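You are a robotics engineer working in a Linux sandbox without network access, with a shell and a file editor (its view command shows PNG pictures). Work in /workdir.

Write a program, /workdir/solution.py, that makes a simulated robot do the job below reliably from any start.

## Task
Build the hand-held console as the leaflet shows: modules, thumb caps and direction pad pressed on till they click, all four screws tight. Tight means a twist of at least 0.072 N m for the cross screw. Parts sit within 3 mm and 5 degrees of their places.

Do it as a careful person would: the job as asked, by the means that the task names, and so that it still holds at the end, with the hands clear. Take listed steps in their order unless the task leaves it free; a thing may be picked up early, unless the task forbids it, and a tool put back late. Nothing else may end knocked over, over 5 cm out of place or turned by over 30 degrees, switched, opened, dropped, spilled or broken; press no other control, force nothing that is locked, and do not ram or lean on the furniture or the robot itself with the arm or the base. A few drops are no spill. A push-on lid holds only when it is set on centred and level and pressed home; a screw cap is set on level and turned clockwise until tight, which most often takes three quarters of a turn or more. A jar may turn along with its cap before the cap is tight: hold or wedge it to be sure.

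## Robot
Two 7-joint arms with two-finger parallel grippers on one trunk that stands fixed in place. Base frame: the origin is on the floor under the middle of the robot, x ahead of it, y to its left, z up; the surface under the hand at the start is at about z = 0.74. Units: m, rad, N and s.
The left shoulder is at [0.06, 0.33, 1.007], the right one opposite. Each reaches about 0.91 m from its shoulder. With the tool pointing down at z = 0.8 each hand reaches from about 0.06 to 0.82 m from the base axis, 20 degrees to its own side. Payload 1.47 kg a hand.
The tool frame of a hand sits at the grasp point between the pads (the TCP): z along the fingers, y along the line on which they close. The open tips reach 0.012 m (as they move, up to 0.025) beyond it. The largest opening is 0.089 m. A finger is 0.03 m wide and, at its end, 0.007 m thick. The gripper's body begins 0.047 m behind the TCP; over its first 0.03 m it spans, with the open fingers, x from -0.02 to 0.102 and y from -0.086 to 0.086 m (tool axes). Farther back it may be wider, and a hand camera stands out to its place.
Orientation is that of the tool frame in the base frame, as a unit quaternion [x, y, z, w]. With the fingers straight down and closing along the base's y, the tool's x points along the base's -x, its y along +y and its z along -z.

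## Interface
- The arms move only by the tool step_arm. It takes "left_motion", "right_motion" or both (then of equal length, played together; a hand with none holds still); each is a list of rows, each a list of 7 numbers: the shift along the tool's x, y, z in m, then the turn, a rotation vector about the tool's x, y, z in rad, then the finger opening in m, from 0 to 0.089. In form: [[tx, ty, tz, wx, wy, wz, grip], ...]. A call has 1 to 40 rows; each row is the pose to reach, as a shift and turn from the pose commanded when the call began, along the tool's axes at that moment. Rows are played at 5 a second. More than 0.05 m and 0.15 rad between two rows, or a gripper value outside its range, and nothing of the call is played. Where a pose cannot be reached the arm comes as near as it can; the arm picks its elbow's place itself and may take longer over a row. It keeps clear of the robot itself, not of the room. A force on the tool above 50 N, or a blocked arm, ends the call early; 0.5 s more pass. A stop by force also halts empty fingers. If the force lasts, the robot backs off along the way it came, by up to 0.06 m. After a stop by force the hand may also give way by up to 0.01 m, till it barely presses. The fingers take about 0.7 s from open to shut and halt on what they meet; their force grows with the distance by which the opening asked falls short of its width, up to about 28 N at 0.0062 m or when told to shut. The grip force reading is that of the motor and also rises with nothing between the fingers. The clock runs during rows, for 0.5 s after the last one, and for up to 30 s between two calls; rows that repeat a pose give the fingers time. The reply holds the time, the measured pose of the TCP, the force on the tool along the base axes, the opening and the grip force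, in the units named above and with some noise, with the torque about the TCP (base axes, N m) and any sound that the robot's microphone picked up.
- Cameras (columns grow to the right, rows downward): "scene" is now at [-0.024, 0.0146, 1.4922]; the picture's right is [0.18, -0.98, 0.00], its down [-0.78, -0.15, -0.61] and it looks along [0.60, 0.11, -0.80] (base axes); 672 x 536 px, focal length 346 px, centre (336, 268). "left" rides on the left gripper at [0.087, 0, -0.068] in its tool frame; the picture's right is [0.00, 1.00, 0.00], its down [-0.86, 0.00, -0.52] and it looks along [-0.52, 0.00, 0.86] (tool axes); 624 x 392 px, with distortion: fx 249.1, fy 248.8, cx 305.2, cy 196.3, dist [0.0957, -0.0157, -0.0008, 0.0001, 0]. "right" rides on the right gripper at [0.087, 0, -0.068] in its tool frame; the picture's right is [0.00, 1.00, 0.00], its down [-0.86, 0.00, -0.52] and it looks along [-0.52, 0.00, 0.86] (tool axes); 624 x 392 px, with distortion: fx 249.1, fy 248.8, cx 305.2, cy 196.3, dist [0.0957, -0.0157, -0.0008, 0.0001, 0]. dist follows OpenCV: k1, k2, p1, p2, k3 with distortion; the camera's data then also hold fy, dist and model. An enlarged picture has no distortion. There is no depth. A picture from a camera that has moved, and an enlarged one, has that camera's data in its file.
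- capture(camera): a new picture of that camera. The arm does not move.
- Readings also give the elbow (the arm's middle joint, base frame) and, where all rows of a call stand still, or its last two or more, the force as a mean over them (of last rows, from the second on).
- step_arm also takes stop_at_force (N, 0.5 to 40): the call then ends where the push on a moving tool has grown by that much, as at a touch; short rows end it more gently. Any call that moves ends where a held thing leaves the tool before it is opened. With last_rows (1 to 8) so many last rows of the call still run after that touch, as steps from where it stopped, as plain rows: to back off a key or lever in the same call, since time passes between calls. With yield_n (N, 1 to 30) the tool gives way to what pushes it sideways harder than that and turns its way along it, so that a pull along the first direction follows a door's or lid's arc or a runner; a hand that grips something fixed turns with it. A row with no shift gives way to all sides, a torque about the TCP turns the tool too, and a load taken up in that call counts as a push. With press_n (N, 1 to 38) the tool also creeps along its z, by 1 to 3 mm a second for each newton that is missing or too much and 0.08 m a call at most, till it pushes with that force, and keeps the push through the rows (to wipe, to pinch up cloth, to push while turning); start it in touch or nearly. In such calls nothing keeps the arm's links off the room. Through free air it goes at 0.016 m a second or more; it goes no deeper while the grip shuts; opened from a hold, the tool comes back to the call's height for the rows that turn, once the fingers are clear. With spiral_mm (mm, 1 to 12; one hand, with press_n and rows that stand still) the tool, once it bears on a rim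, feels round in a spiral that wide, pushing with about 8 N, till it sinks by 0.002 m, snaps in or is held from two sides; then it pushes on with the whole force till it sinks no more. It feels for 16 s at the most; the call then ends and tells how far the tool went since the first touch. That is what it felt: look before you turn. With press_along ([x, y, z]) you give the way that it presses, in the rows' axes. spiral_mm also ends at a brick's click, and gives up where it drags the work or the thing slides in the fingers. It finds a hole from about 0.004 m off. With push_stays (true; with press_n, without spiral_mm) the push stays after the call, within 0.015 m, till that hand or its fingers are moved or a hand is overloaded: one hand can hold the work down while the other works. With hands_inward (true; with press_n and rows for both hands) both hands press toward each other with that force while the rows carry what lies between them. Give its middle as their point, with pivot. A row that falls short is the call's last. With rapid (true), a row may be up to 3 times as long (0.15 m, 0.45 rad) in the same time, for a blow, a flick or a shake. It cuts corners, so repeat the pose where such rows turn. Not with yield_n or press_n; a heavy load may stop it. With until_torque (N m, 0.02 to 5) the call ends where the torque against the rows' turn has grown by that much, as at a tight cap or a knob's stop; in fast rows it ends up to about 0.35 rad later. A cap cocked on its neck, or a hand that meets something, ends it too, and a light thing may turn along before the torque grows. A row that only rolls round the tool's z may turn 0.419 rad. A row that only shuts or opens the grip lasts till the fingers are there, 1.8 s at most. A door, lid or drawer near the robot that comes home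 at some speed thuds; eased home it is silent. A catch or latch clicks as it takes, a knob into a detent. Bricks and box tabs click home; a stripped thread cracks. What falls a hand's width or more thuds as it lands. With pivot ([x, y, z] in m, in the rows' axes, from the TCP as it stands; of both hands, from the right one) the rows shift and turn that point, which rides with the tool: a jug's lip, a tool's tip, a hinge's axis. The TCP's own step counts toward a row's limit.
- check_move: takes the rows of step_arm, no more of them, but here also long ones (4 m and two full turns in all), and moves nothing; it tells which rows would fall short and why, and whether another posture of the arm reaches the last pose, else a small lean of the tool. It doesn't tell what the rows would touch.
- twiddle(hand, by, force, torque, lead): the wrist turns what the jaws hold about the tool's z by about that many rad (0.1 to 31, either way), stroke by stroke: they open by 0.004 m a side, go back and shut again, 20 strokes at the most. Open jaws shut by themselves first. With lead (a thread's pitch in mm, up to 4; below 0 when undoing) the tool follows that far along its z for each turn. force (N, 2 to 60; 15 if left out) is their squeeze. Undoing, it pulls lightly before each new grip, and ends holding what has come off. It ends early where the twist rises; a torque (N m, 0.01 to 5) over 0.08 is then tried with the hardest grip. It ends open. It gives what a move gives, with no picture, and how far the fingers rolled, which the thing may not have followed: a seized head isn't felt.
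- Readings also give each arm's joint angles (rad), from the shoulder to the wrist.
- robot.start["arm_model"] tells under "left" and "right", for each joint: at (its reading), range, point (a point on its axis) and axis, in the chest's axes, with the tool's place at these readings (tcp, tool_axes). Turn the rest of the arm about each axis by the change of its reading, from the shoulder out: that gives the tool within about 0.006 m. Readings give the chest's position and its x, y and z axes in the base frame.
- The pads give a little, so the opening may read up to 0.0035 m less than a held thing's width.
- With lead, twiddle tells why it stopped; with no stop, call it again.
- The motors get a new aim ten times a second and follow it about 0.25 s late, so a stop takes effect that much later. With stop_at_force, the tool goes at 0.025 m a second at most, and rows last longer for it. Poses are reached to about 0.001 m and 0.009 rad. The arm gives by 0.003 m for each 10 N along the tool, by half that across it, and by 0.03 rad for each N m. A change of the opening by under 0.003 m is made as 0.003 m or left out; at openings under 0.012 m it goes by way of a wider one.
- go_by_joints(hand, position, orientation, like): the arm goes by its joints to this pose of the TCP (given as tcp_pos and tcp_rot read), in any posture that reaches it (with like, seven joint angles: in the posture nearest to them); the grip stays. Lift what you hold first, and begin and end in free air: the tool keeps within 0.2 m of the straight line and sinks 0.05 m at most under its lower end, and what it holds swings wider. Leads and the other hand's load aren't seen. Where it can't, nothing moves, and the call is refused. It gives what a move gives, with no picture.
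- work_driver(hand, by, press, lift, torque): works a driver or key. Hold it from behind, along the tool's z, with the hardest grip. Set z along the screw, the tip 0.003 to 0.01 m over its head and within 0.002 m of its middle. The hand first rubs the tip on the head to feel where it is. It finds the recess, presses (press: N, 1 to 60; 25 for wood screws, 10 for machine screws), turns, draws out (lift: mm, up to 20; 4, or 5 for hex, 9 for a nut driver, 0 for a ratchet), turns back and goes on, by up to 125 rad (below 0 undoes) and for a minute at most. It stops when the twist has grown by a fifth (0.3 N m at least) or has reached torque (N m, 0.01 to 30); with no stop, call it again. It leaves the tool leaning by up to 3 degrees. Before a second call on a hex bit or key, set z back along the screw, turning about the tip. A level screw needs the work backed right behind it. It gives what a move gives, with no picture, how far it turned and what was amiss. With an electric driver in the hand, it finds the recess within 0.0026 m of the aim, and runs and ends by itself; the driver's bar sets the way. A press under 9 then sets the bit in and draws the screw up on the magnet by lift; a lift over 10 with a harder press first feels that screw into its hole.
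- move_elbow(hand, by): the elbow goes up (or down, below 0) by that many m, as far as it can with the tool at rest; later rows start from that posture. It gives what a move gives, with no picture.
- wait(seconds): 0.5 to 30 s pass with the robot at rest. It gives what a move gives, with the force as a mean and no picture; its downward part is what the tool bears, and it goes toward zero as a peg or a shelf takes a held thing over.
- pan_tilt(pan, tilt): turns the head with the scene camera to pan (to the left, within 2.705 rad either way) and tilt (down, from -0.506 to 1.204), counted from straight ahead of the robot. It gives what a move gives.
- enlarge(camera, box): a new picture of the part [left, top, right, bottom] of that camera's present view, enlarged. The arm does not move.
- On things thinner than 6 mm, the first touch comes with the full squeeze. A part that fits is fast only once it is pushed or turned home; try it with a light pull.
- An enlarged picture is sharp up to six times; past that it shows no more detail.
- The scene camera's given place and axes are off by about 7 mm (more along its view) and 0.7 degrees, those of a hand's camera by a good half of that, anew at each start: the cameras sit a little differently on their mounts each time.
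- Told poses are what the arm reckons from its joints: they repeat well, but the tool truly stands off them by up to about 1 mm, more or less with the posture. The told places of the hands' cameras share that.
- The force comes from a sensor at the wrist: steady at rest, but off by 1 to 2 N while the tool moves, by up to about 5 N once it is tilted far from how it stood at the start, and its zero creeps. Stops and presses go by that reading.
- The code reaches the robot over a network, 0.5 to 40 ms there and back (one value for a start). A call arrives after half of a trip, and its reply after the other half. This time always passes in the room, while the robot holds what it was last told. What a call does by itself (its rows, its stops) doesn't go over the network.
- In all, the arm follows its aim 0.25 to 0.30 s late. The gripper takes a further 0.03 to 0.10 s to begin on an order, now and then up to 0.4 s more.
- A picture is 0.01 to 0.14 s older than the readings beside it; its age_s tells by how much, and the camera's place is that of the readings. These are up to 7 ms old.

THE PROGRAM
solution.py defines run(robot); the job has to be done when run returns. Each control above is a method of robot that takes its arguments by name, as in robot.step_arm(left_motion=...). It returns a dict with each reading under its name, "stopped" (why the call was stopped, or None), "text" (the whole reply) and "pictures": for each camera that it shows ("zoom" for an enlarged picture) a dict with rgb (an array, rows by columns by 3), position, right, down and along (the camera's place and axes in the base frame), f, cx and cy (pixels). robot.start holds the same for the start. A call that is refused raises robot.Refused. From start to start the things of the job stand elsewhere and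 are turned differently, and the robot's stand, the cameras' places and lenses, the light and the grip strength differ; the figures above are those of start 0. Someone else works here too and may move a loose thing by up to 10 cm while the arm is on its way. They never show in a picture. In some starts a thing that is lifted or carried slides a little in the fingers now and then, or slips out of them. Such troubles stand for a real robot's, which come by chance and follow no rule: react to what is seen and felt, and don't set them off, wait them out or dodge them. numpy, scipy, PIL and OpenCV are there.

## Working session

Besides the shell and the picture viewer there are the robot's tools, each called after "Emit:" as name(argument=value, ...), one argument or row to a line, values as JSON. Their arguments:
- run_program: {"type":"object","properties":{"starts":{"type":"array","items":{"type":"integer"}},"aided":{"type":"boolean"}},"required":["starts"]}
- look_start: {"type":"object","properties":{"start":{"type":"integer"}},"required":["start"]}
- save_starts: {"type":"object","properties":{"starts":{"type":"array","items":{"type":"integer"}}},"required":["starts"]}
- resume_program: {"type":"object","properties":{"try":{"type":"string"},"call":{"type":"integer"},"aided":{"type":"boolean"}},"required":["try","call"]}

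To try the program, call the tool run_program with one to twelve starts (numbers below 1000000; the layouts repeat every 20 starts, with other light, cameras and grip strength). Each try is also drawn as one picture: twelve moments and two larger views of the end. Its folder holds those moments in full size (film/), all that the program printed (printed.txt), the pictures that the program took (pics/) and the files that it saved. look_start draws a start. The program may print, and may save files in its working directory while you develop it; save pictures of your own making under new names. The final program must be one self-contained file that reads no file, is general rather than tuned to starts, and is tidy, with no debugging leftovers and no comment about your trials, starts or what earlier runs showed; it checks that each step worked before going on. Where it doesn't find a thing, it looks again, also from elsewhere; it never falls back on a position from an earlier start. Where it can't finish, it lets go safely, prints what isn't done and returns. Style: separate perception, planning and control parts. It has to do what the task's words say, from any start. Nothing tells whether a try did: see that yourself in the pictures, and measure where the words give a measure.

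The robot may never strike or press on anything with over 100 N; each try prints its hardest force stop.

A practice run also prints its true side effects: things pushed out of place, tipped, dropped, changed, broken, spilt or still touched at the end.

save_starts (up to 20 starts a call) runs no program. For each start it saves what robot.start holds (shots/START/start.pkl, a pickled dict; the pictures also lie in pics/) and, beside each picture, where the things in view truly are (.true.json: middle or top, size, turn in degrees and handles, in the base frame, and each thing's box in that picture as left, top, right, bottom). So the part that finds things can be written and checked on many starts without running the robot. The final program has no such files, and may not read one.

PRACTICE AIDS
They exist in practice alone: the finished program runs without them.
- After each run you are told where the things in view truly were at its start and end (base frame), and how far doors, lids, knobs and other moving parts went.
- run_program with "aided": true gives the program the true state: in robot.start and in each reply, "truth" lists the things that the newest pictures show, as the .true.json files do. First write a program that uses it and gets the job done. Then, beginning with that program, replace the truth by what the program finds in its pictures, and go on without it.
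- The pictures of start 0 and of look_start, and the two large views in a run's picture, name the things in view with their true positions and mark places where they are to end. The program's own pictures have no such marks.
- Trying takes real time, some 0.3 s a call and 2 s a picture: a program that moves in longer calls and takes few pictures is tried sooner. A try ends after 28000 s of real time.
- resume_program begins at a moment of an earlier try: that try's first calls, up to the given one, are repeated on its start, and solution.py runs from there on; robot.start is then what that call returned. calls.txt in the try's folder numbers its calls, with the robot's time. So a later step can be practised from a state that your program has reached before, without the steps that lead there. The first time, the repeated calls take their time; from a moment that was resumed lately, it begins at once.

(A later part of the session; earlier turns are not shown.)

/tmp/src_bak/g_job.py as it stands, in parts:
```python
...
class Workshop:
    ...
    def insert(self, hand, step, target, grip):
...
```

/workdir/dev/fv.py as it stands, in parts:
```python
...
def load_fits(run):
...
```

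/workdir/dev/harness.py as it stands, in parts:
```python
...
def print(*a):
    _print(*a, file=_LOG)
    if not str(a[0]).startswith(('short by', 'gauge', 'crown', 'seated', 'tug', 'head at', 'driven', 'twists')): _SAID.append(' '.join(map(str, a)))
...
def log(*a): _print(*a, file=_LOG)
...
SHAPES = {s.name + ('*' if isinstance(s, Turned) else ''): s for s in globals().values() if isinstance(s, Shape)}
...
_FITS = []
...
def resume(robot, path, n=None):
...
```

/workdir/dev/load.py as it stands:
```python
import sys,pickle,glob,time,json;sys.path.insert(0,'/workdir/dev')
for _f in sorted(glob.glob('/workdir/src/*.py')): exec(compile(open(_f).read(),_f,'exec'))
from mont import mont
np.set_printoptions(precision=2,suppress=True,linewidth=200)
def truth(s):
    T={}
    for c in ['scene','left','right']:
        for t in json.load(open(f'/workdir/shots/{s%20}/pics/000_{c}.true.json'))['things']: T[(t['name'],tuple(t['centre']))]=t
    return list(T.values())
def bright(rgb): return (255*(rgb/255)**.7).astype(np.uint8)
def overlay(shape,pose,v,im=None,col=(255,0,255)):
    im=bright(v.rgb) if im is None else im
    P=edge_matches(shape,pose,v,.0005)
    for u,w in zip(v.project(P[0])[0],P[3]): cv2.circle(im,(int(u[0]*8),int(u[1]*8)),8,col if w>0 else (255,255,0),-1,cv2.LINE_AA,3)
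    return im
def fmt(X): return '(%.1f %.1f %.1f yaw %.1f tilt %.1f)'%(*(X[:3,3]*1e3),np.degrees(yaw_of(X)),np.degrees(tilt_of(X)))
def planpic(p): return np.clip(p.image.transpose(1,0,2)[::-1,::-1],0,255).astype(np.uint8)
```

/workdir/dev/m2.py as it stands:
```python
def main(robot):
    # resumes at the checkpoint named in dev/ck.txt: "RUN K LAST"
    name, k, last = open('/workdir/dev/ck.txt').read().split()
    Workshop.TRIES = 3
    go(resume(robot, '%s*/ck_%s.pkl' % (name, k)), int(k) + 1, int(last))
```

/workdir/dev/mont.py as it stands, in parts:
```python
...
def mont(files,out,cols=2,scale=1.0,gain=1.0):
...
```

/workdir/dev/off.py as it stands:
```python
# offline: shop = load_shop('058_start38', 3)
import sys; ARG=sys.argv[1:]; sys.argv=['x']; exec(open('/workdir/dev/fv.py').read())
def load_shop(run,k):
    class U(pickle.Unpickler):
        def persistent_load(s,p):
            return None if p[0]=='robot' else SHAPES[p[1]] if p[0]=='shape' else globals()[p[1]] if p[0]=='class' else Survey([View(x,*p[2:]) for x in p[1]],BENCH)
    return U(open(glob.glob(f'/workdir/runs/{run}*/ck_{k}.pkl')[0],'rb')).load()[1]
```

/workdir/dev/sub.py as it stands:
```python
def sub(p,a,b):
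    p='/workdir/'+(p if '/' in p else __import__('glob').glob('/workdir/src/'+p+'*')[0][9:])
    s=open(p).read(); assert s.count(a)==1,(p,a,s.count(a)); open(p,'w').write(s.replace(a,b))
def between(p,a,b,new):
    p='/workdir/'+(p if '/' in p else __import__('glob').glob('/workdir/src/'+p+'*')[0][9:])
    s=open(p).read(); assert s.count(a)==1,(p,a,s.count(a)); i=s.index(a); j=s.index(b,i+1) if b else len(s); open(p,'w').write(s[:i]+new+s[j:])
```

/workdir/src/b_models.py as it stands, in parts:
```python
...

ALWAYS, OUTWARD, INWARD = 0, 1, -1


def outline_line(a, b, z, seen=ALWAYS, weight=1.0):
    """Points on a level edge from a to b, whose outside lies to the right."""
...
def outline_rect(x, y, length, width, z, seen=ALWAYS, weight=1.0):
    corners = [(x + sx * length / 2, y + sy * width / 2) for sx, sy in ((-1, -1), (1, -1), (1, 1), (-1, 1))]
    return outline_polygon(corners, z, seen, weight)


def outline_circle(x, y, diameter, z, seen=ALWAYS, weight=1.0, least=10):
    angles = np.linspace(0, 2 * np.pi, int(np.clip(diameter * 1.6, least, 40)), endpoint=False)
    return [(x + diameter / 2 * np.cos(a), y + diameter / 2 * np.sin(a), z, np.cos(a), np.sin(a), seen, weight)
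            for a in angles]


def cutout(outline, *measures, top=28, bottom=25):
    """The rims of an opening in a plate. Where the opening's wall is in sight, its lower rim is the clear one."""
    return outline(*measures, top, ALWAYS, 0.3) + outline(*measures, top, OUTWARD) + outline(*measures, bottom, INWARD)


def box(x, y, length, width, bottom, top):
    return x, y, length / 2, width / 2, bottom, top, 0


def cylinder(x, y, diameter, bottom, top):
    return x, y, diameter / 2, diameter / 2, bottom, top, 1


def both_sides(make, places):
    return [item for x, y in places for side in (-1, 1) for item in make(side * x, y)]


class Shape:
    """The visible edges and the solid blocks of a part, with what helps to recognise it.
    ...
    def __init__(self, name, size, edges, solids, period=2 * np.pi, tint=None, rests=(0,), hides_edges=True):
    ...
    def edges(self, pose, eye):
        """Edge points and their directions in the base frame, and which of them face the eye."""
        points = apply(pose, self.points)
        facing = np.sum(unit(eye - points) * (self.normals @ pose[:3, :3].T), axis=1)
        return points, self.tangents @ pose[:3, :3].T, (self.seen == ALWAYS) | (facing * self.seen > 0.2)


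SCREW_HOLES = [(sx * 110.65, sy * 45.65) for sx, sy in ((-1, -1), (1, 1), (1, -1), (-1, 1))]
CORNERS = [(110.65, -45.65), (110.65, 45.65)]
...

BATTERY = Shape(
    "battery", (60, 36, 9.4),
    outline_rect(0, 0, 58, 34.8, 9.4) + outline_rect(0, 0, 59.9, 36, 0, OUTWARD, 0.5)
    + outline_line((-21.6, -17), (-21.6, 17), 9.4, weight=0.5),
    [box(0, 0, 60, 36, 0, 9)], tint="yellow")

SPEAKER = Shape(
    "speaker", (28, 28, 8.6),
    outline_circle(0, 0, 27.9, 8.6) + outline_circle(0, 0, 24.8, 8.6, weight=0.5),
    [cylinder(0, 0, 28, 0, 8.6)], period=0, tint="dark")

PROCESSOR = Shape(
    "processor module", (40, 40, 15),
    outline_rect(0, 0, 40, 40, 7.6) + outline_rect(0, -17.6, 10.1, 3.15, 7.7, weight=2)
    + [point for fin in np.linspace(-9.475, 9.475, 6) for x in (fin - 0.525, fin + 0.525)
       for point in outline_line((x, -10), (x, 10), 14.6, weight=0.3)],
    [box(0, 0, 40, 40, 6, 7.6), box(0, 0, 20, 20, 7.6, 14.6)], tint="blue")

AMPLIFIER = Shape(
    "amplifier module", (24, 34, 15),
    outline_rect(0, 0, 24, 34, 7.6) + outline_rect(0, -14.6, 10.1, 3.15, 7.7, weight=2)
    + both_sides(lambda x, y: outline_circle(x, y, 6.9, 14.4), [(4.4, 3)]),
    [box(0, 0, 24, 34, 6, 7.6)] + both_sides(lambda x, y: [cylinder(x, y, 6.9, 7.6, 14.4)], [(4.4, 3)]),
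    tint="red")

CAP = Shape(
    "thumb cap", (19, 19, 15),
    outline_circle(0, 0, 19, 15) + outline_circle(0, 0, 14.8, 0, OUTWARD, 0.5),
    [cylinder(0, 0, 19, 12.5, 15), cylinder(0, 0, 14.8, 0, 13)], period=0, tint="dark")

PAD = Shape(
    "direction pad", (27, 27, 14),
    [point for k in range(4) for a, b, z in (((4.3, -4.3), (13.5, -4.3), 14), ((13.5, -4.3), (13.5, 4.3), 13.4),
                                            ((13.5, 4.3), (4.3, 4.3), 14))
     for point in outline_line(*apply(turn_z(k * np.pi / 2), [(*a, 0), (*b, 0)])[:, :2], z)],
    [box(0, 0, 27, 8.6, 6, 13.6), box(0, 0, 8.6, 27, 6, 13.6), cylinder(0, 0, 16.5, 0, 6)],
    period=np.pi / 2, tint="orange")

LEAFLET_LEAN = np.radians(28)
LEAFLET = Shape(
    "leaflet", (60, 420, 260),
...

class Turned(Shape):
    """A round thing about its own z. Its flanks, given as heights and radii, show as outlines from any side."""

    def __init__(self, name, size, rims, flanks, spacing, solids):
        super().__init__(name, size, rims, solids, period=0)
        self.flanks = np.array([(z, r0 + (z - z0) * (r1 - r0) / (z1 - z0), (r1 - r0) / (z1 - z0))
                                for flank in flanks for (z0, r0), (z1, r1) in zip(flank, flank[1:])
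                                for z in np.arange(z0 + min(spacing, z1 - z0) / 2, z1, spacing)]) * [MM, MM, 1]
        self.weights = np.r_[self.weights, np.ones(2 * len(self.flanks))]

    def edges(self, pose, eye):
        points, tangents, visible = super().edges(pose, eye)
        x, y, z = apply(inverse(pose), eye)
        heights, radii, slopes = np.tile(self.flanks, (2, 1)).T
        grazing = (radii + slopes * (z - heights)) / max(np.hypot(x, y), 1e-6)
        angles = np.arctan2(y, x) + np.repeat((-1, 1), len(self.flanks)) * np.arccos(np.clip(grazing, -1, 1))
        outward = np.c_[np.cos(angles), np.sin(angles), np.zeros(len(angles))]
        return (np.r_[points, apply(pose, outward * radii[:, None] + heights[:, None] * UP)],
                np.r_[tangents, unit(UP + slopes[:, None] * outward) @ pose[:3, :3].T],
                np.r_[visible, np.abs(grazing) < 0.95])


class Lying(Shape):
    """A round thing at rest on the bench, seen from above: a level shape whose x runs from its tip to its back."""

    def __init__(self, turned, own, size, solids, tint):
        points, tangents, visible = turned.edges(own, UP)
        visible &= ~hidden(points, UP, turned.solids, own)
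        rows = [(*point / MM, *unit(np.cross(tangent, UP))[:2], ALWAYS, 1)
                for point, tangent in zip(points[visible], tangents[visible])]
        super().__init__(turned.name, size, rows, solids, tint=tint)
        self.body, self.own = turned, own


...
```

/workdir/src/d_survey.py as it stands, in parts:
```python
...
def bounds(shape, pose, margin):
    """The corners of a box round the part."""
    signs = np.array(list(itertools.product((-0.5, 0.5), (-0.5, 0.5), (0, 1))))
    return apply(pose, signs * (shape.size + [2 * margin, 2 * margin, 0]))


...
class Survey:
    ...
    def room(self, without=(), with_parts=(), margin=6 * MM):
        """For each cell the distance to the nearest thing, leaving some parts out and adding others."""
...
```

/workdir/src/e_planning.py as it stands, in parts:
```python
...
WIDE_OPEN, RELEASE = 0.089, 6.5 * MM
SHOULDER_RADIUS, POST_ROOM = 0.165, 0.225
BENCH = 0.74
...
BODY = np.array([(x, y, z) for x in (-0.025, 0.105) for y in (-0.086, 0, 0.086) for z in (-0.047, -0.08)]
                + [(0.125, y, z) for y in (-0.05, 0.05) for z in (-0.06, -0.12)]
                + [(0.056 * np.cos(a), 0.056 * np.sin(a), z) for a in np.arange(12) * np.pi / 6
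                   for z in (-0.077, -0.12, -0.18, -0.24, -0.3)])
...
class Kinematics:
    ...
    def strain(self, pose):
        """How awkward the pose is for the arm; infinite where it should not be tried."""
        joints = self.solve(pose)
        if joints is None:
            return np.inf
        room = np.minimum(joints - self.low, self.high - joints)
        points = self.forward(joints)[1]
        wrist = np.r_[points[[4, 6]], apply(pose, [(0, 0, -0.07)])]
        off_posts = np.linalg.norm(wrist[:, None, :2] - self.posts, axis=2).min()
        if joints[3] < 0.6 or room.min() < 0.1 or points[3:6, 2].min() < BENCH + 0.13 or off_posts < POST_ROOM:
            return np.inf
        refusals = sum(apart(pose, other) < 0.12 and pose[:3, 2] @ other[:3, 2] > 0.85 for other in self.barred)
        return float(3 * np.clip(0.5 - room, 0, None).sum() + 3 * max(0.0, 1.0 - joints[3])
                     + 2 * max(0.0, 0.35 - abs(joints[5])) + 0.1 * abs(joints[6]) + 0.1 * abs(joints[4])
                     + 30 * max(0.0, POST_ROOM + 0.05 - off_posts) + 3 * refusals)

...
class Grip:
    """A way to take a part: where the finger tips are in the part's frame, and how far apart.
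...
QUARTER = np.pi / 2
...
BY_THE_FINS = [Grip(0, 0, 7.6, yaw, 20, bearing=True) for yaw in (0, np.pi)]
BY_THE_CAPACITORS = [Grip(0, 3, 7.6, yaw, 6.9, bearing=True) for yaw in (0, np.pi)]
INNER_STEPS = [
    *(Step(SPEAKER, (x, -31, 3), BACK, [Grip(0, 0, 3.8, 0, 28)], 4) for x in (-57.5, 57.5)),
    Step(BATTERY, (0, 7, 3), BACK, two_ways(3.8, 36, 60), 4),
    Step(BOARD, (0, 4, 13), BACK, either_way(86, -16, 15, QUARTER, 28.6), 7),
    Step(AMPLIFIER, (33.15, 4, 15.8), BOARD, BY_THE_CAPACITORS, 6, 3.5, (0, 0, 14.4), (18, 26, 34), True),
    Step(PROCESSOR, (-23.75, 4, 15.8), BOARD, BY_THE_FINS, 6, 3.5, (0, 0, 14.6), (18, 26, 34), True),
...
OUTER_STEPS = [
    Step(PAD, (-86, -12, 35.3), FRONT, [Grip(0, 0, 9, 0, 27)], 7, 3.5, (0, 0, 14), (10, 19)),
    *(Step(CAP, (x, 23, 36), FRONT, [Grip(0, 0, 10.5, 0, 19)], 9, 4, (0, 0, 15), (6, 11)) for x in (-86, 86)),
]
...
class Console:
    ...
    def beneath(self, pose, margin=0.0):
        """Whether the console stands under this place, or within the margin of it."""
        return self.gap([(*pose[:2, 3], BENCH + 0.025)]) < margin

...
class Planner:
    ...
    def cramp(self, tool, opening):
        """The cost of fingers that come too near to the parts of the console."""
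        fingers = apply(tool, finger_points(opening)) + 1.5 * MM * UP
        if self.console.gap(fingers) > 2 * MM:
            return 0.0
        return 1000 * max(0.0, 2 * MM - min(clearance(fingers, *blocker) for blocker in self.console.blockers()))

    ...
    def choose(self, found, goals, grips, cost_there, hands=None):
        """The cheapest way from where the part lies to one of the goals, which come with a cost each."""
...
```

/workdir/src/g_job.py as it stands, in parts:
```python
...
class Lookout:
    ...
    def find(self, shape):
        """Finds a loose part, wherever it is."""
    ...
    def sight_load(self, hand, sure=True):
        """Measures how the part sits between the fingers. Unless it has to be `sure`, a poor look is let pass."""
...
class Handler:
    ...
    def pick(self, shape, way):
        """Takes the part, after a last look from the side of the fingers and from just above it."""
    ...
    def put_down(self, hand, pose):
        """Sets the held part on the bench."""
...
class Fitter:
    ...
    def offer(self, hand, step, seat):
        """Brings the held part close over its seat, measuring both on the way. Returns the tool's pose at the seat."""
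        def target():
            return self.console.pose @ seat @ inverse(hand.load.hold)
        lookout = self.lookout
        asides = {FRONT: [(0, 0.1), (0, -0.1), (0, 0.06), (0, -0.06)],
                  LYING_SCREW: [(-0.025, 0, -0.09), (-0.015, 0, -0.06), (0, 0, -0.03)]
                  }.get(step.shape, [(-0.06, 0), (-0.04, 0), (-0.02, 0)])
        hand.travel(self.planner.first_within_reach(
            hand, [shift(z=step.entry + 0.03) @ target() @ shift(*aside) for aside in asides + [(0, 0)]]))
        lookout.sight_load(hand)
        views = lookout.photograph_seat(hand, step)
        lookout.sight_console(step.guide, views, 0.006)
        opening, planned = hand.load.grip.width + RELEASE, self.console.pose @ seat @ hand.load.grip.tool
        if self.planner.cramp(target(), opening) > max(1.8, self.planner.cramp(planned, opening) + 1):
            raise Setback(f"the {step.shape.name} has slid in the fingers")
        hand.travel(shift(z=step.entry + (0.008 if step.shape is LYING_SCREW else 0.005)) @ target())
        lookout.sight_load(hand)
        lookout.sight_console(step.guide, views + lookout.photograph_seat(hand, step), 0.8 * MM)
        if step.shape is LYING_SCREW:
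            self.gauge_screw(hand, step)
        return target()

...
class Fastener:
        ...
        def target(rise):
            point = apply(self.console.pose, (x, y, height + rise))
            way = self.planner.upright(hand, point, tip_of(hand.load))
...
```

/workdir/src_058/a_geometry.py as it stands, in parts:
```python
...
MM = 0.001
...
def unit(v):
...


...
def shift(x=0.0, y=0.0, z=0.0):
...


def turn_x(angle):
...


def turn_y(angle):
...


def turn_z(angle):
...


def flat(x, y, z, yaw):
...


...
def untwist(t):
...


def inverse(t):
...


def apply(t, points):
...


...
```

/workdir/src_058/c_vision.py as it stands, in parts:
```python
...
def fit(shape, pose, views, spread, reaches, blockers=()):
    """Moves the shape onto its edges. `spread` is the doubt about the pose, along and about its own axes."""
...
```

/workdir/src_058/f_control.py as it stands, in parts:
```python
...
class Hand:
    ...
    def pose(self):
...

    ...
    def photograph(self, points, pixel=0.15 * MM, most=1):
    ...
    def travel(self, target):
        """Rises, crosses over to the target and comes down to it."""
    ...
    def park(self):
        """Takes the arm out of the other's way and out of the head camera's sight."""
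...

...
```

View /workdir/runs/059_start43/film.png

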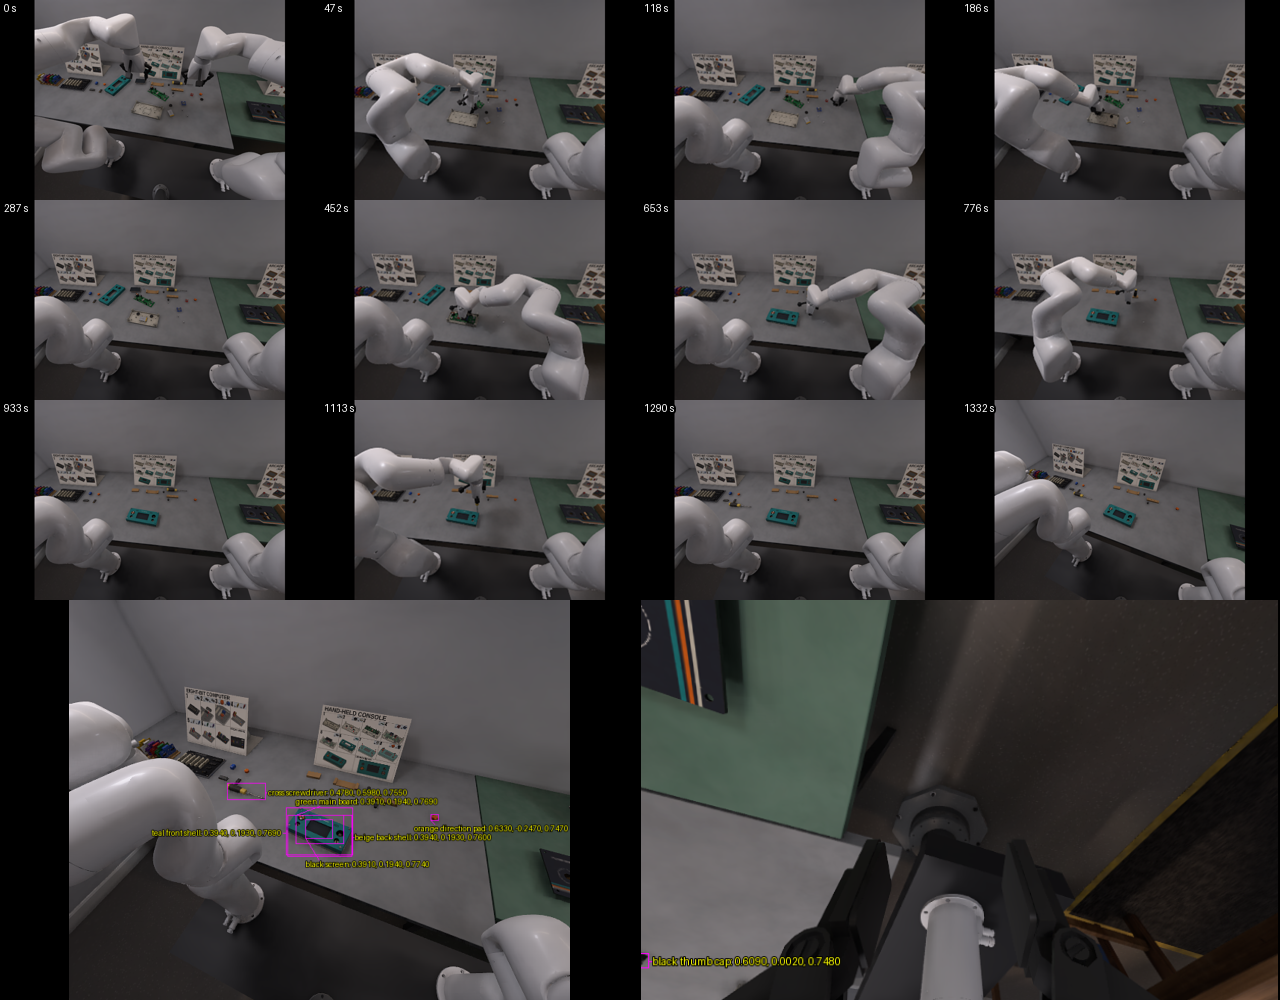

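```bash
cd /workdir && cp -r src src_059 && cat dev/sub.py && python3 - <<'E'
import sys; sys.path.insert(0,'dev')
from sub import *
sub('e_','''        off_posts = np.linalg.norm(wrist[:, None, :2] - self.posts, axis=2).min()
        if joints[3] < 0.6 or room.min() < 0.1 or points[3:6, 2].min() < BENCH + 0.13 or off_posts < POST_ROOM:''',
'''        off_posts = (np.linalg.norm(wrist[:, None, :2] - self.posts, axis=2) - POST_ROOM).min()
        if joints[3] < 0.6 or room.min() < 0.1 or points[3:6, 2].min() < BENCH + 0.13 or off_posts < -0.05 * (wrist[:, 2].min() > BENCH + 0.26):''')
E
git diff --stat 2>/dev/null; cp src_059/e_planning.py src/e_planning.py; python3 - <<'E'
import sys; sys.path.insert(0,'/workdir/dev')
from sub import *
sub('e_','''        off_posts = np.linalg.norm(wrist[:, None, :2] - self.posts, axis=2).min()
        if joints[3] < 0.6 or room.min() < 0.1 or points[3:6, 2].min() < BENCH + 0.13 or off_posts < POST_ROOM:''',
'''        off_posts = (np.linalg.norm(wrist[:, None, :2] - self.posts, axis=2) - POST_RADII).min()
        if joints[3] < 0.6 or room.min() < 0.1 or points[3:6, 2].min() < BENCH + 0.13 or off_posts < 0:''')
sub('e_','30 * max(0.0, POST_ROOM + 0.05 - off_posts)','30 * max(0.0, 0.05 - off_posts)')
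sub('e_','SHOULDER_RADIUS, POST_ROOM = 0.165, 0.225','SHOULDER_RADIUS, POST_RADII = 0.165, (0.19, 0.225, 0.225)')
sub('e_','[Grip(0, 3, 7.6, yaw, 6.9, bearing=True)','[Grip(-0.7, 3, 7.6, yaw, 6.9, bearing=True)')
sub('g_','''        opening, planned = hand.load.grip.width + RELEASE, self.console.pose @ seat @ hand.load.grip.tool
        if self.planner.cramp(target(), opening) > max(1.8, self.planner.cramp(planned, opening) + 1):''',
'''        width, planned = hand.load.grip.width, self.console.pose @ seat @ hand.load.grip.tool
        if self.planner.cramp(target(), width) > max(1.8, self.planner.cramp(planned, width) + 1):''')
E
cat > dev/m14.py <<'E'
def show_under(shop, hand, other):
    s = np.sign(hand.arm.shoulder[1])
    meet = flat(0.45, 0, BENCH + 0.17, -s * QUARTER) @ turn_y(QUARTER) @ turn_z(np.pi)
    log('strain', hand.arm.strain(meet))
    hand.travel(meet)
    part = hand.pose @ hand.load.hold
    for spin, back in ((0, 0.1), (QUARTER, 0.1), (-QUARTER, 0.1)):
        tool = hand.pose @ shift(z=0.05 + back) @ turn_x(np.pi) @ turn_z(spin)
        log('strain other', other.arm.strain(tool))
        if other.arm.strain(tool) < 3 and apply(tool, BODY)[:, 2].min() > BENCH + 0.05:
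            other.travel(tool)
            v = other.photograph(bounds(hand.load.shape, part, 0.012))
            _FITS.append(('under', [n for n, x in SHAPES.items() if x is hand.load.shape][0], part, None, [(u.n, {k: x for k, x in u.picture.items() if k != 'rgb'}, u.mount, u.covers) for u in v]))
            log('UNDER', hand.load.shape.name, v[0].n)
    other.park()

def main(robot):
    name, k, last = open('/workdir/dev/ck.txt').read().split()
    shop = resume(robot, '%s*/ck_%s.pkl' % (name, k))
    L, P, H = shop.lookout, shop.planner, shop.handler
    for step in (INNER_STEPS[0], INNER_STEPS[2], INNER_STEPS[4], INNER_STEPS[5], OUTER_STEPS[0], OUTER_STEPS[1]):
        found = L.find(step.shape)
        way = P.choose(found, [(0, found.pose)], step.grips, P.bench_cost)
        H.pick(step.shape, way)
        hand = way.hand; other = [h for h in shop.hands if h is not hand][0]
        L.sight_load(hand)
        show_under(shop, hand, other)
        H.put_down(hand, way.start)
E
echo "059_start53 0 0" > dev/ck.txt; ./mk m14; ./sm 059_start53 | head -1
```

```text
def sub(p,a,b):
    p='/workdir/'+(p if '/' in p else __import__('glob').glob('/workdir/src/'+p+'*')[0][9:])
    s=open(p).read(); assert s.count(a)==1,(p,a,s.count(a)); open(p,'w').write(s.replace(a,b))
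def between(p,a,b,new):
    p='/workdir/'+(p if '/' in p else __import__('glob').glob('/workdir/src/'+p+'*')[0][9:])
    s=open(p).read(); assert s.count(a)==1,(p,a,s.count(a)); i=s.index(a); j=s.index(b,i+1) if b else len(s); open(p,'w').write(s[:i]+new+s[j:])
1:T 0 lay out the back shell;ck 120
```

Emit:
resume_program(
  try="059_start53",
  call=120,
)

```text
start 53: the program ran to its end; ended at 538 s after 253 calls; force stops 0; side effects: none; picture: runs/060_start53/film.png
truly, at the start (base frame, m): beige back shell middle [0.614, 0.165, 0.76], turned -90.0 degrees; silver flat battery middle [0.536, -0.179, 0.745], turned -34.0 degrees; green main board middle [0.75, 0.169, 0.77], turned 79.0 degrees; black screen middle [0.707, 0.435, 0.757], turned -91.0 degrees; teal front shell middle [0.5, 0.457, 0.754], turned -108.0 degrees; round speaker middle [0.484, 0.128, 0.744], turned -74.0 degrees; round speaker middle [0.48, 0.075, 0.744], turned -75.0 degrees; blue processor module middle [0.535, -0.038, 0.747], turned 59.0 degrees; red amplifier module middle [0.449, -0.102, 0.747], turned 110.0 degrees; black thumb cap middle [0.644, -0.022, 0.748], turned 33.0 degrees; black thumb cap middle [0.601, -0.117, 0.748], turned 19.0 degrees; orange direction pad middle [0.441, -0.218, 0.747], turned -169.0 degrees; cross screw middle [0.424, 0.106, 0.744], turned 108.0 degrees; cross screw middle [0.71, -0.194, 0.744], turned -3.0 degrees; cross screw middle [0.594, -0.242, 0.744], turned 24.0 degrees; cross screw middle [0.554, -0.104, 0.744], turned -143.0 degrees
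truly, at the end (base frame, m): beige back shell middle [0.339, -0.074, 0.76], turned -90.0 degrees; silver flat battery middle [0.537, -0.178, 0.745], turned -34.0 degrees; green main board middle [0.75, 0.169, 0.77], turned 79.0 degrees; black screen middle [0.707, 0.435, 0.757], turned -91.0 degrees; teal front shell middle [0.5, 0.457, 0.754], turned -108.0 degrees; round speaker middle [0.484, 0.128, 0.744], turned -74.0 degrees; round speaker middle [0.48, 0.074, 0.744], turned -75.0 degrees; blue processor module middle [0.533, -0.039, 0.747], turned 59.0 degrees; red amplifier module middle [0.451, -0.101, 0.747], turned 110.0 degrees; black thumb cap middle [0.644, -0.022, 0.748], turned 33.0 degrees; black thumb cap middle [0.597, -0.17, 0.748], turned 23.0 degrees; orange direction pad middle [0.441, -0.219, 0.747], turned -168.0 degrees; cross screw middle [0.424, 0.106, 0.744], turned 108.0 degrees; cross screw middle [0.71, -0.194, 0.744], turned -3.0 degrees; cross screw middle [0.594, -0.242, 0.744], turned 24.0 degrees; cross screw middle [0.554, -0.104, 0.744], turned -143.0 degrees
sight_again < pick < main < run Setback('the thumb cap is no longer where it was')
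```

```bash
cd /workdir && grep "UNDER\|strain" runs/060*/log.txt | tr '\n' ';' | cut -c1-900; python3 dev/fv.py 060 $(grep UNDER runs/060*/log.txt | awk '{print $NF}' | tr '\n' ' ')
```

```text
strain 0.9686819316525538;strain other 0.9355780740641422;UNDER speaker 144;strain other 0.2556315257625553;UNDER speaker 146;strain other 0.338208695169193;UNDER speaker 150;strain 0.9690093138858079;strain other 0.9477317106585627;UNDER battery 190;strain other 0.33858703840791676;UNDER battery 194;strain other 0.256758817333972;UNDER battery 198;strain 0.9686819316525538;strain other 0.955790134231479;UNDER amplifier module 243;strain other 0.2569620674729804;UNDER amplifier module 245;strain other 0.33828021689657106;UNDER amplifier module 249;strain 0.9690093138858079;strain other 0.9367561574185237;UNDER processor module 295;strain other 0.3389567429084142;UNDER processor module 299;strain other 0.25641954524674715;UNDER processor module 303;strain 0.9690093138858079;strain other 0.9174017023012435;UNDER direction pad 340;strain other 0.33914033449891773;UNDER direction pad 344;str
```

View /workdir/pics/m.png

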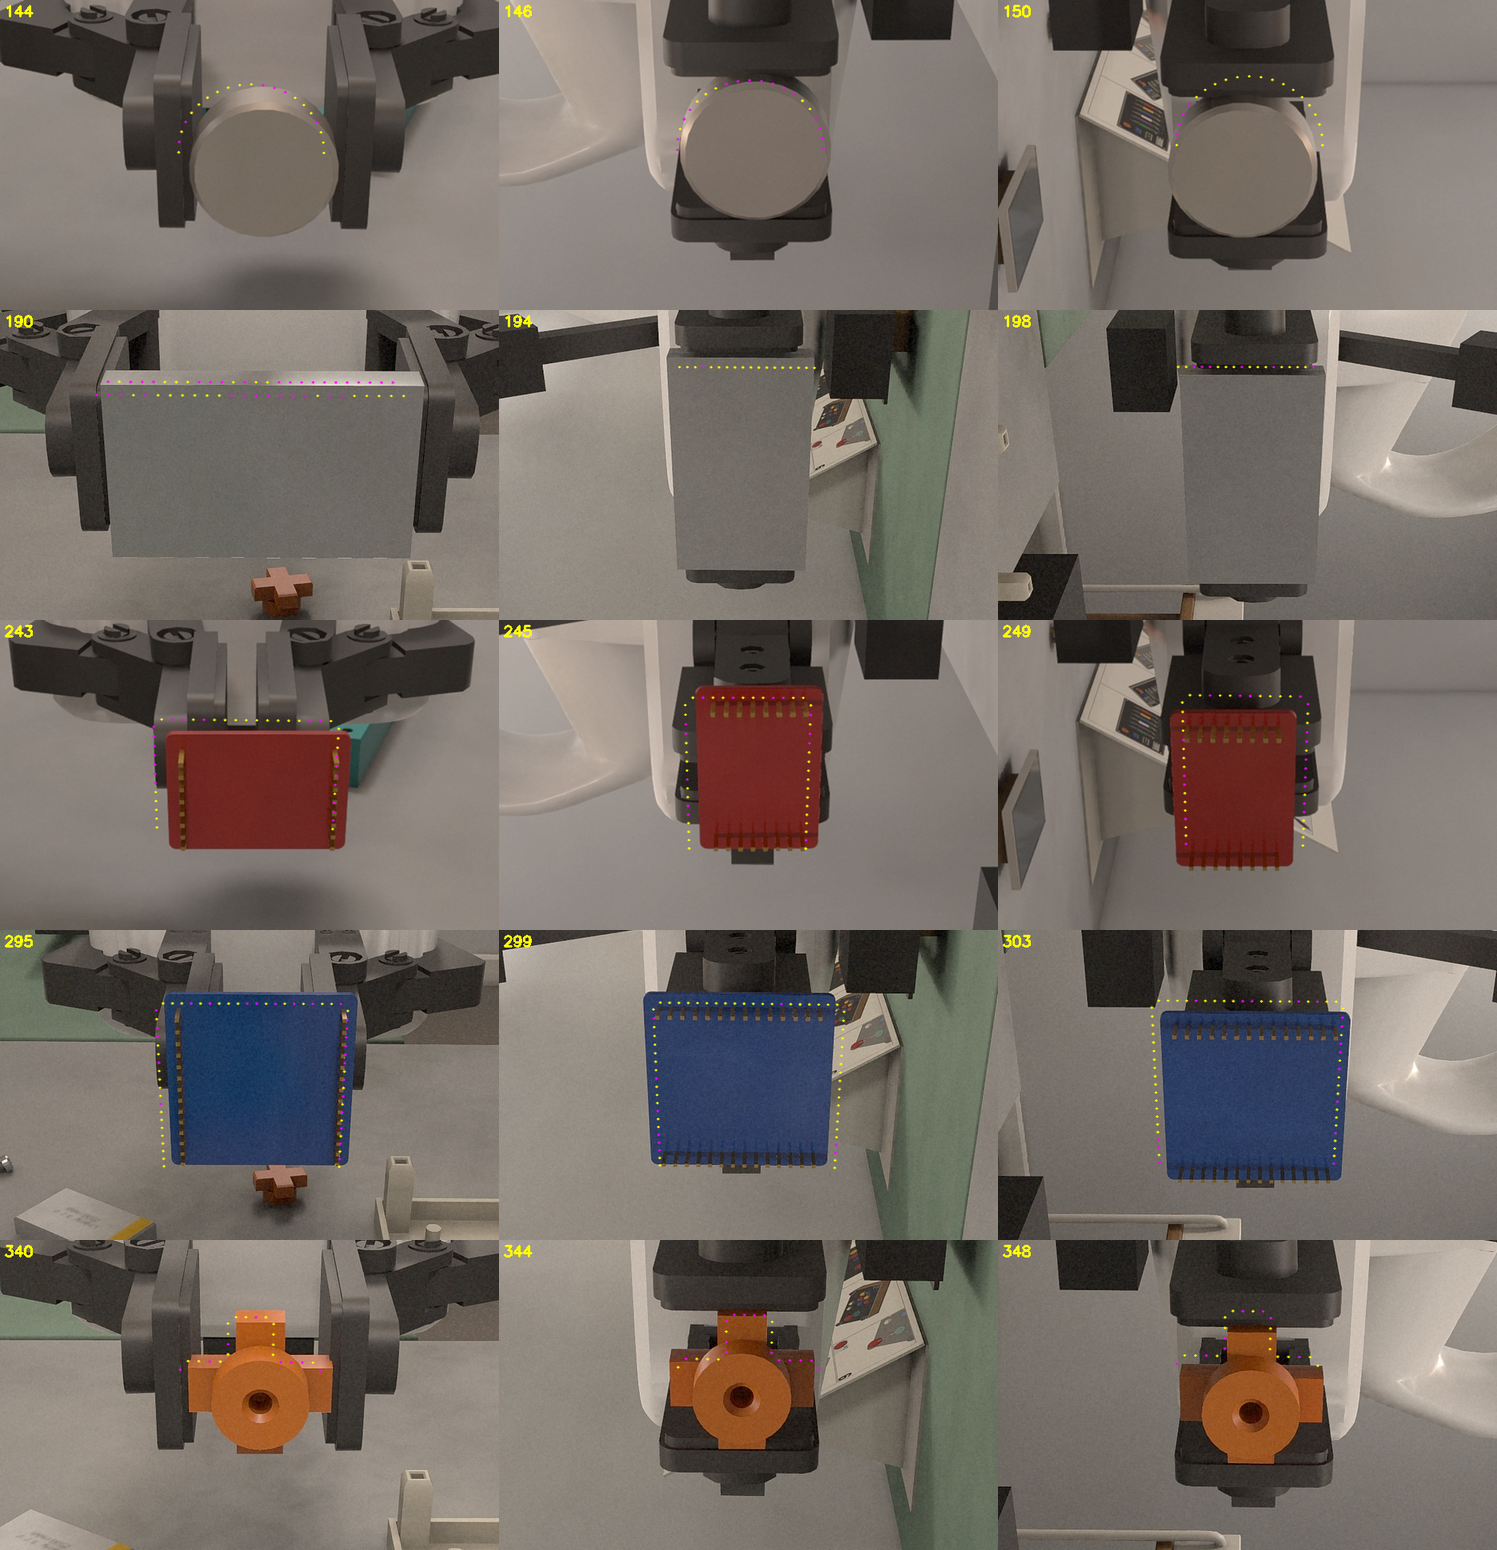

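```bash
cd /workdir && python3 - <<'E'
import sys; sys.path.insert(0,'/workdir/dev')
from sub import *
sub('b_','ALWAYS, OUTWARD, INWARD = 0, 1, -1\n','''# An edge shows always, where its outside or its inside faces the camera, or only from low down and from beneath.
ALWAYS, OUTWARD, INWARD, LOW = 0, 1, -1, 2
''')
sub('b_','''def cutout(''','''def outline_cross(length, width, z, ends, seen=ALWAYS):
    a, b = width / 2, length / 2
    return [point for k in range(4)
            for start, end, height in (((a, -a), (b, -a), z), ((b, -a), (b, a), ends), ((b, a), (a, a), z))
            for point in outline_line(*apply(turn_z(k * np.pi / 2), [(*start, 0), (*end, 0)])[:, :2], height, seen)]


def cutout(''')
sub('b_','''        facing = np.sum(unit(eye - points) * (self.normals @ pose[:3, :3].T), axis=1)
        return points, self.tangents @ pose[:3, :3].T, (self.seen == ALWAYS) | (facing * self.seen > 0.2)
''','''        sight = unit(eye - points) @ pose[:3, :3]
        facing = (self.seen == ALWAYS) | (np.sum(sight * self.normals, axis=1) * self.seen > 0.2)
        return points, self.tangents @ pose[:3, :3].T, np.where(self.seen == LOW, sight[:, 2] < 0.55, facing)
''')
s=open('src/b_models.py').read()
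i=s.index('class Turned(Shape):'); j=s.index('class Lying(Shape):')
turned=s[i:j]; s=s[:i]+s[j:]
k=s.index('SCREW_HOLES = ')
turned=turned.replace('''    def __init__(self, name, size, rims, flanks, spacing, solids):
        super().__init__(name, size, rims, solids, period=0)''','''    def __init__(self, name, size, rims, flanks, spacing, solids, period=0, tint=None):
        super().__init__(name, size, rims, solids, period, tint)''')
open('src/b_models.py','w').write(s[:k]+turned+s[k:])
between('b_','BATTERY = Shape(','LEAFLET_LEAN = ','''BATTERY = Shape(
    "battery", (60, 36, 9.4),
    outline_rect(0, 0, 58, 34.8, 9.4) + outline_rect(0, 0, 59.9, 36, 0, OUTWARD, 0.5)
    + outline_line((-21.6, -17), (-21.6, 17), 9.4, weight=0.5) + outline_rect(0, 0, 59.9, 36, 0, LOW),
    [box(0, 0, 60, 36, 0, 9)], tint="yellow")

SPEAKER = Turned(
    "speaker", (28, 28, 8.6),
    outline_circle(0, 0, 27.9, 8.6) + outline_circle(0, 0, 24.8, 8.6, weight=0.5) + outline_circle(0, 0, 27.9, 0.8, LOW),
    [[(1, 14), (8, 14)]], 3.5, [cylinder(0, 0, 28, 0, 8.6)], tint="dark")

PROCESSOR = Shape(
    "processor module", (40, 40, 15),
    outline_rect(0, 0, 40, 40, 7.6) + outline_rect(0, -17.6, 10.1, 3.15, 7.7, weight=2) + outline_rect(0, 0, 40, 40, 6, LOW)
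    + [point for fin in np.linspace(-9.475, 9.475, 6) for x in (fin - 0.525, fin + 0.525)
       for point in outline_line((x, -10), (x, 10), 14.6, weight=0.3)],
    [box(0, 0, 40, 40, 6, 7.6), box(0, 0, 20, 20, 7.6, 14.6), box(0, -17, 35, 0.9, 0, 6), box(0, 17, 35, 0.9, 0, 6)],
    tint="blue")

AMPLIFIER = Shape(
    "amplifier module", (24, 34, 15),
    outline_rect(0, 0, 24, 34, 7.6) + outline_rect(0, -14.6, 10.1, 3.15, 7.7, weight=2) + outline_rect(0, 0, 24, 34, 6, LOW)
    + both_sides(lambda x, y: outline_circle(x, y, 6.9, 14.4), [(4.4, 3)]),
    [box(0, 0, 24, 34, 6, 7.6), box(0, -14, 19, 0.9, 0, 6), box(0, 14, 19, 0.9, 0, 6)]
    + both_sides(lambda x, y: [cylinder(x, y, 6.9, 7.6, 14.4)], [(4.4, 3)]),
    tint="red")

CAP = Turned(
    "thumb cap", (19, 19, 15),
    outline_circle(0, 0, 19, 15) + outline_circle(0, 0, 14.8, 0, OUTWARD, 0.5)
    + outline_circle(0, 0, 19, 12.5, LOW, 0.5) + outline_circle(0, 0, 14.8, 0, LOW, 0.5),
    [[(0, 7.4), (12.5, 7.4)], [(12.5, 9.5), (15, 9.5)]], 2,
    [cylinder(0, 0, 19, 12.5, 15), cylinder(0, 0, 14.8, 0, 13)], tint="dark")

PAD = Turned(
    "direction pad", (27, 27, 14),
    outline_cross(27, 8.6, 14, 13.4) + outline_cross(27, 8.6, 9, 9, LOW) + outline_circle(0, 0, 17, 0, LOW),
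    [[(0, 8.5), (9, 8.5)]], 3, [box(0, 0, 27, 8.6, 9, 13.6), box(0, 0, 8.6, 27, 9, 13.6), cylinder(0, 0, 17, 0, 9)],
    period=np.pi / 2, tint="orange")

''')
E
cat > /tmp/a.py <<'E'
exec(open('/workdir/dev/off.py').read())
SHAPES.update({s.name: s for s in (SPEAKER,CAP,PAD)})
F,views=load_fits('060'); ims=[]
for e in F:
    if e[0]!='under': continue
    sh=SHAPES[e[1]]; V=views(e)
    r=max((fit(sh,e[2]@shift(x*MM,y*MM),V,[.003,.003,.001,.01,.01,.01],np.array([2,1.2,.7,.4])*MM) for x in (-2,0,2) for y in (-2,0,2)),key=lambda r:r.quality)
    print(sh.name,round(r.quality,2),untwist(inverse(e[2])@r.pose)*1e3)
    if V[0].n in (146,194,245,299,340,344): ims.append(overlay(sh,r.pose,V[0]))
mont(ims,'/workdir/pics/m.png',3,.9)
E
python3 /tmp/a.py
```

```text
speaker 0.83 [-0.62  2.39  0.63  0.84 -0.52 -0.  ]
speaker 0.83 [-1.02  2.6   0.33  1.31 -1.12  0.  ]
speaker 0.85 [-1.24  2.13  0.3   0.72 -0.47  0.  ]
battery 0.96 [ -2.26   2.11  -0.06 -13.03  -1.     0.45]
battery 0.99 [-2.37  1.59  0.15  1.01  0.07 -0.46]
battery 0.97 [-2.01  1.67  0.18 -0.96 -2.45  0.41]
amplifier module 0.96 [ 1.73 -2.32 -0.77 -3.03 -0.21 -7.55]
amplifier module 0.9 [ 2.19 -3.02 -1.48  2.02  1.6  -6.12]
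amplifier module 0.85 [ 2.1  -1.65 -1.24  1.63  1.19 -6.1 ]
processor module 0.96 [ 2.49  1.83  0.08 -3.21 10.72 -0.34]
processor module 0.85 [ 1.91  2.49  0.   -1.42  1.28 -2.38]
processor module 0.95 [ 1.68  2.17  0.11  0.51  2.47 -1.72]
direction pad 0.52 [ 0.97  2.02 -0.32 -1.55 -3.05 -1.46]
direction pad 0.53 [ 1.07  1.68 -0.58  3.01 -2.9   1.2 ]
direction pad 0.57 [ 0.89  1.   -0.83 -7.99  0.45  0.85]
```

View /workdir/pics/m.png

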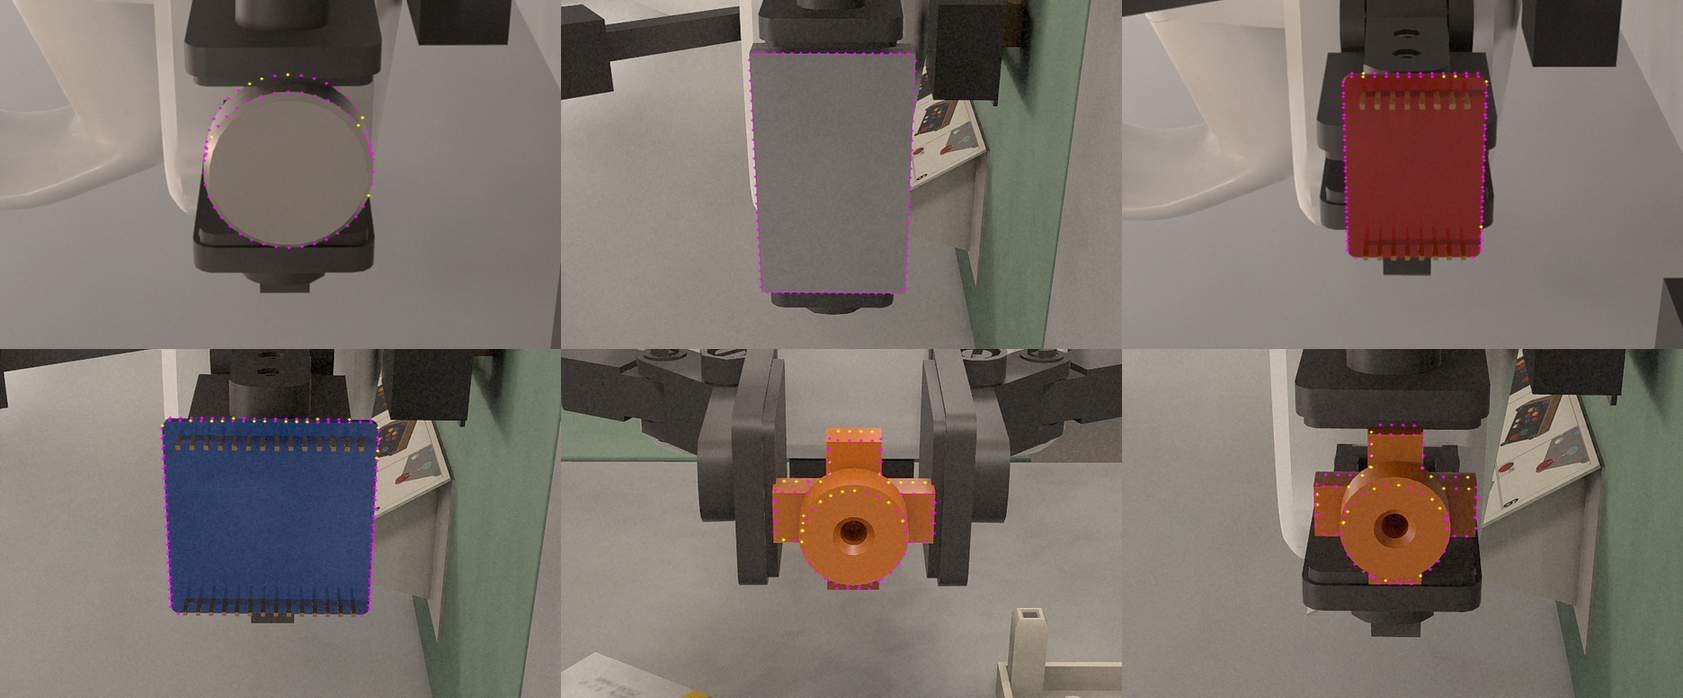

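```bash
cd /workdir && cat > /tmp/a.py <<'E'
exec(open('/workdir/dev/off.py').read())
F,views=load_fits('060'); E=[(e,views(e)) for e in F if e[0]=='under' and 'pad' in e[1]]
for d in (17.5,18,18.5):
  for z in (7,8,9):
    sh=Turned("pad",(27,27,14),outline_cross(27,8.6,14,13.4)+outline_cross(27,8.6,z,z,LOW)+outline_circle(0,0,d,0,LOW)+outline_circle(0,0,6.5,0,LOW),[[(0,d/2),(z,d/2)]],3,[box(0,0,27,8.6,z,13.6),box(0,0,8.6,27,z,13.6),cylinder(0,0,d,0,z)],period=np.pi/2)
    R=[max((fit(sh,e[2]@shift(x*MM,y*MM),V,[.003,.003,.001,.01,.01,.01],np.array([2,1.2,.7,.4])*MM) for x in (0,1,2) for y in (1,2,3)),key=lambda r:r.quality) for e,V in E]
    print(d,z,[round(r.quality,2) for r in R])
    if (d,z)==(18,8): mont([overlay(sh,r.pose,V[0]) for r,(e,V) in zip(R,E)],'/workdir/pics/m.png',3,1)
E
python3 /tmp/a.py
```

```text
17.5 7 [0.88, 0.81, 0.81]
17.5 8 [0.77, 0.74, 0.79]
17.5 9 [0.68, 0.72, 0.73]
18 7 [0.83, 0.78, 0.81]
18 8 [0.75, 0.66, 0.7]
18 9 [0.65, 0.71, 0.71]
18.5 7 [0.72, 0.72, 0.68]
18.5 8 [0.61, 0.69, 0.61]
18.5 9 [0.54, 0.59, 0.56]
```

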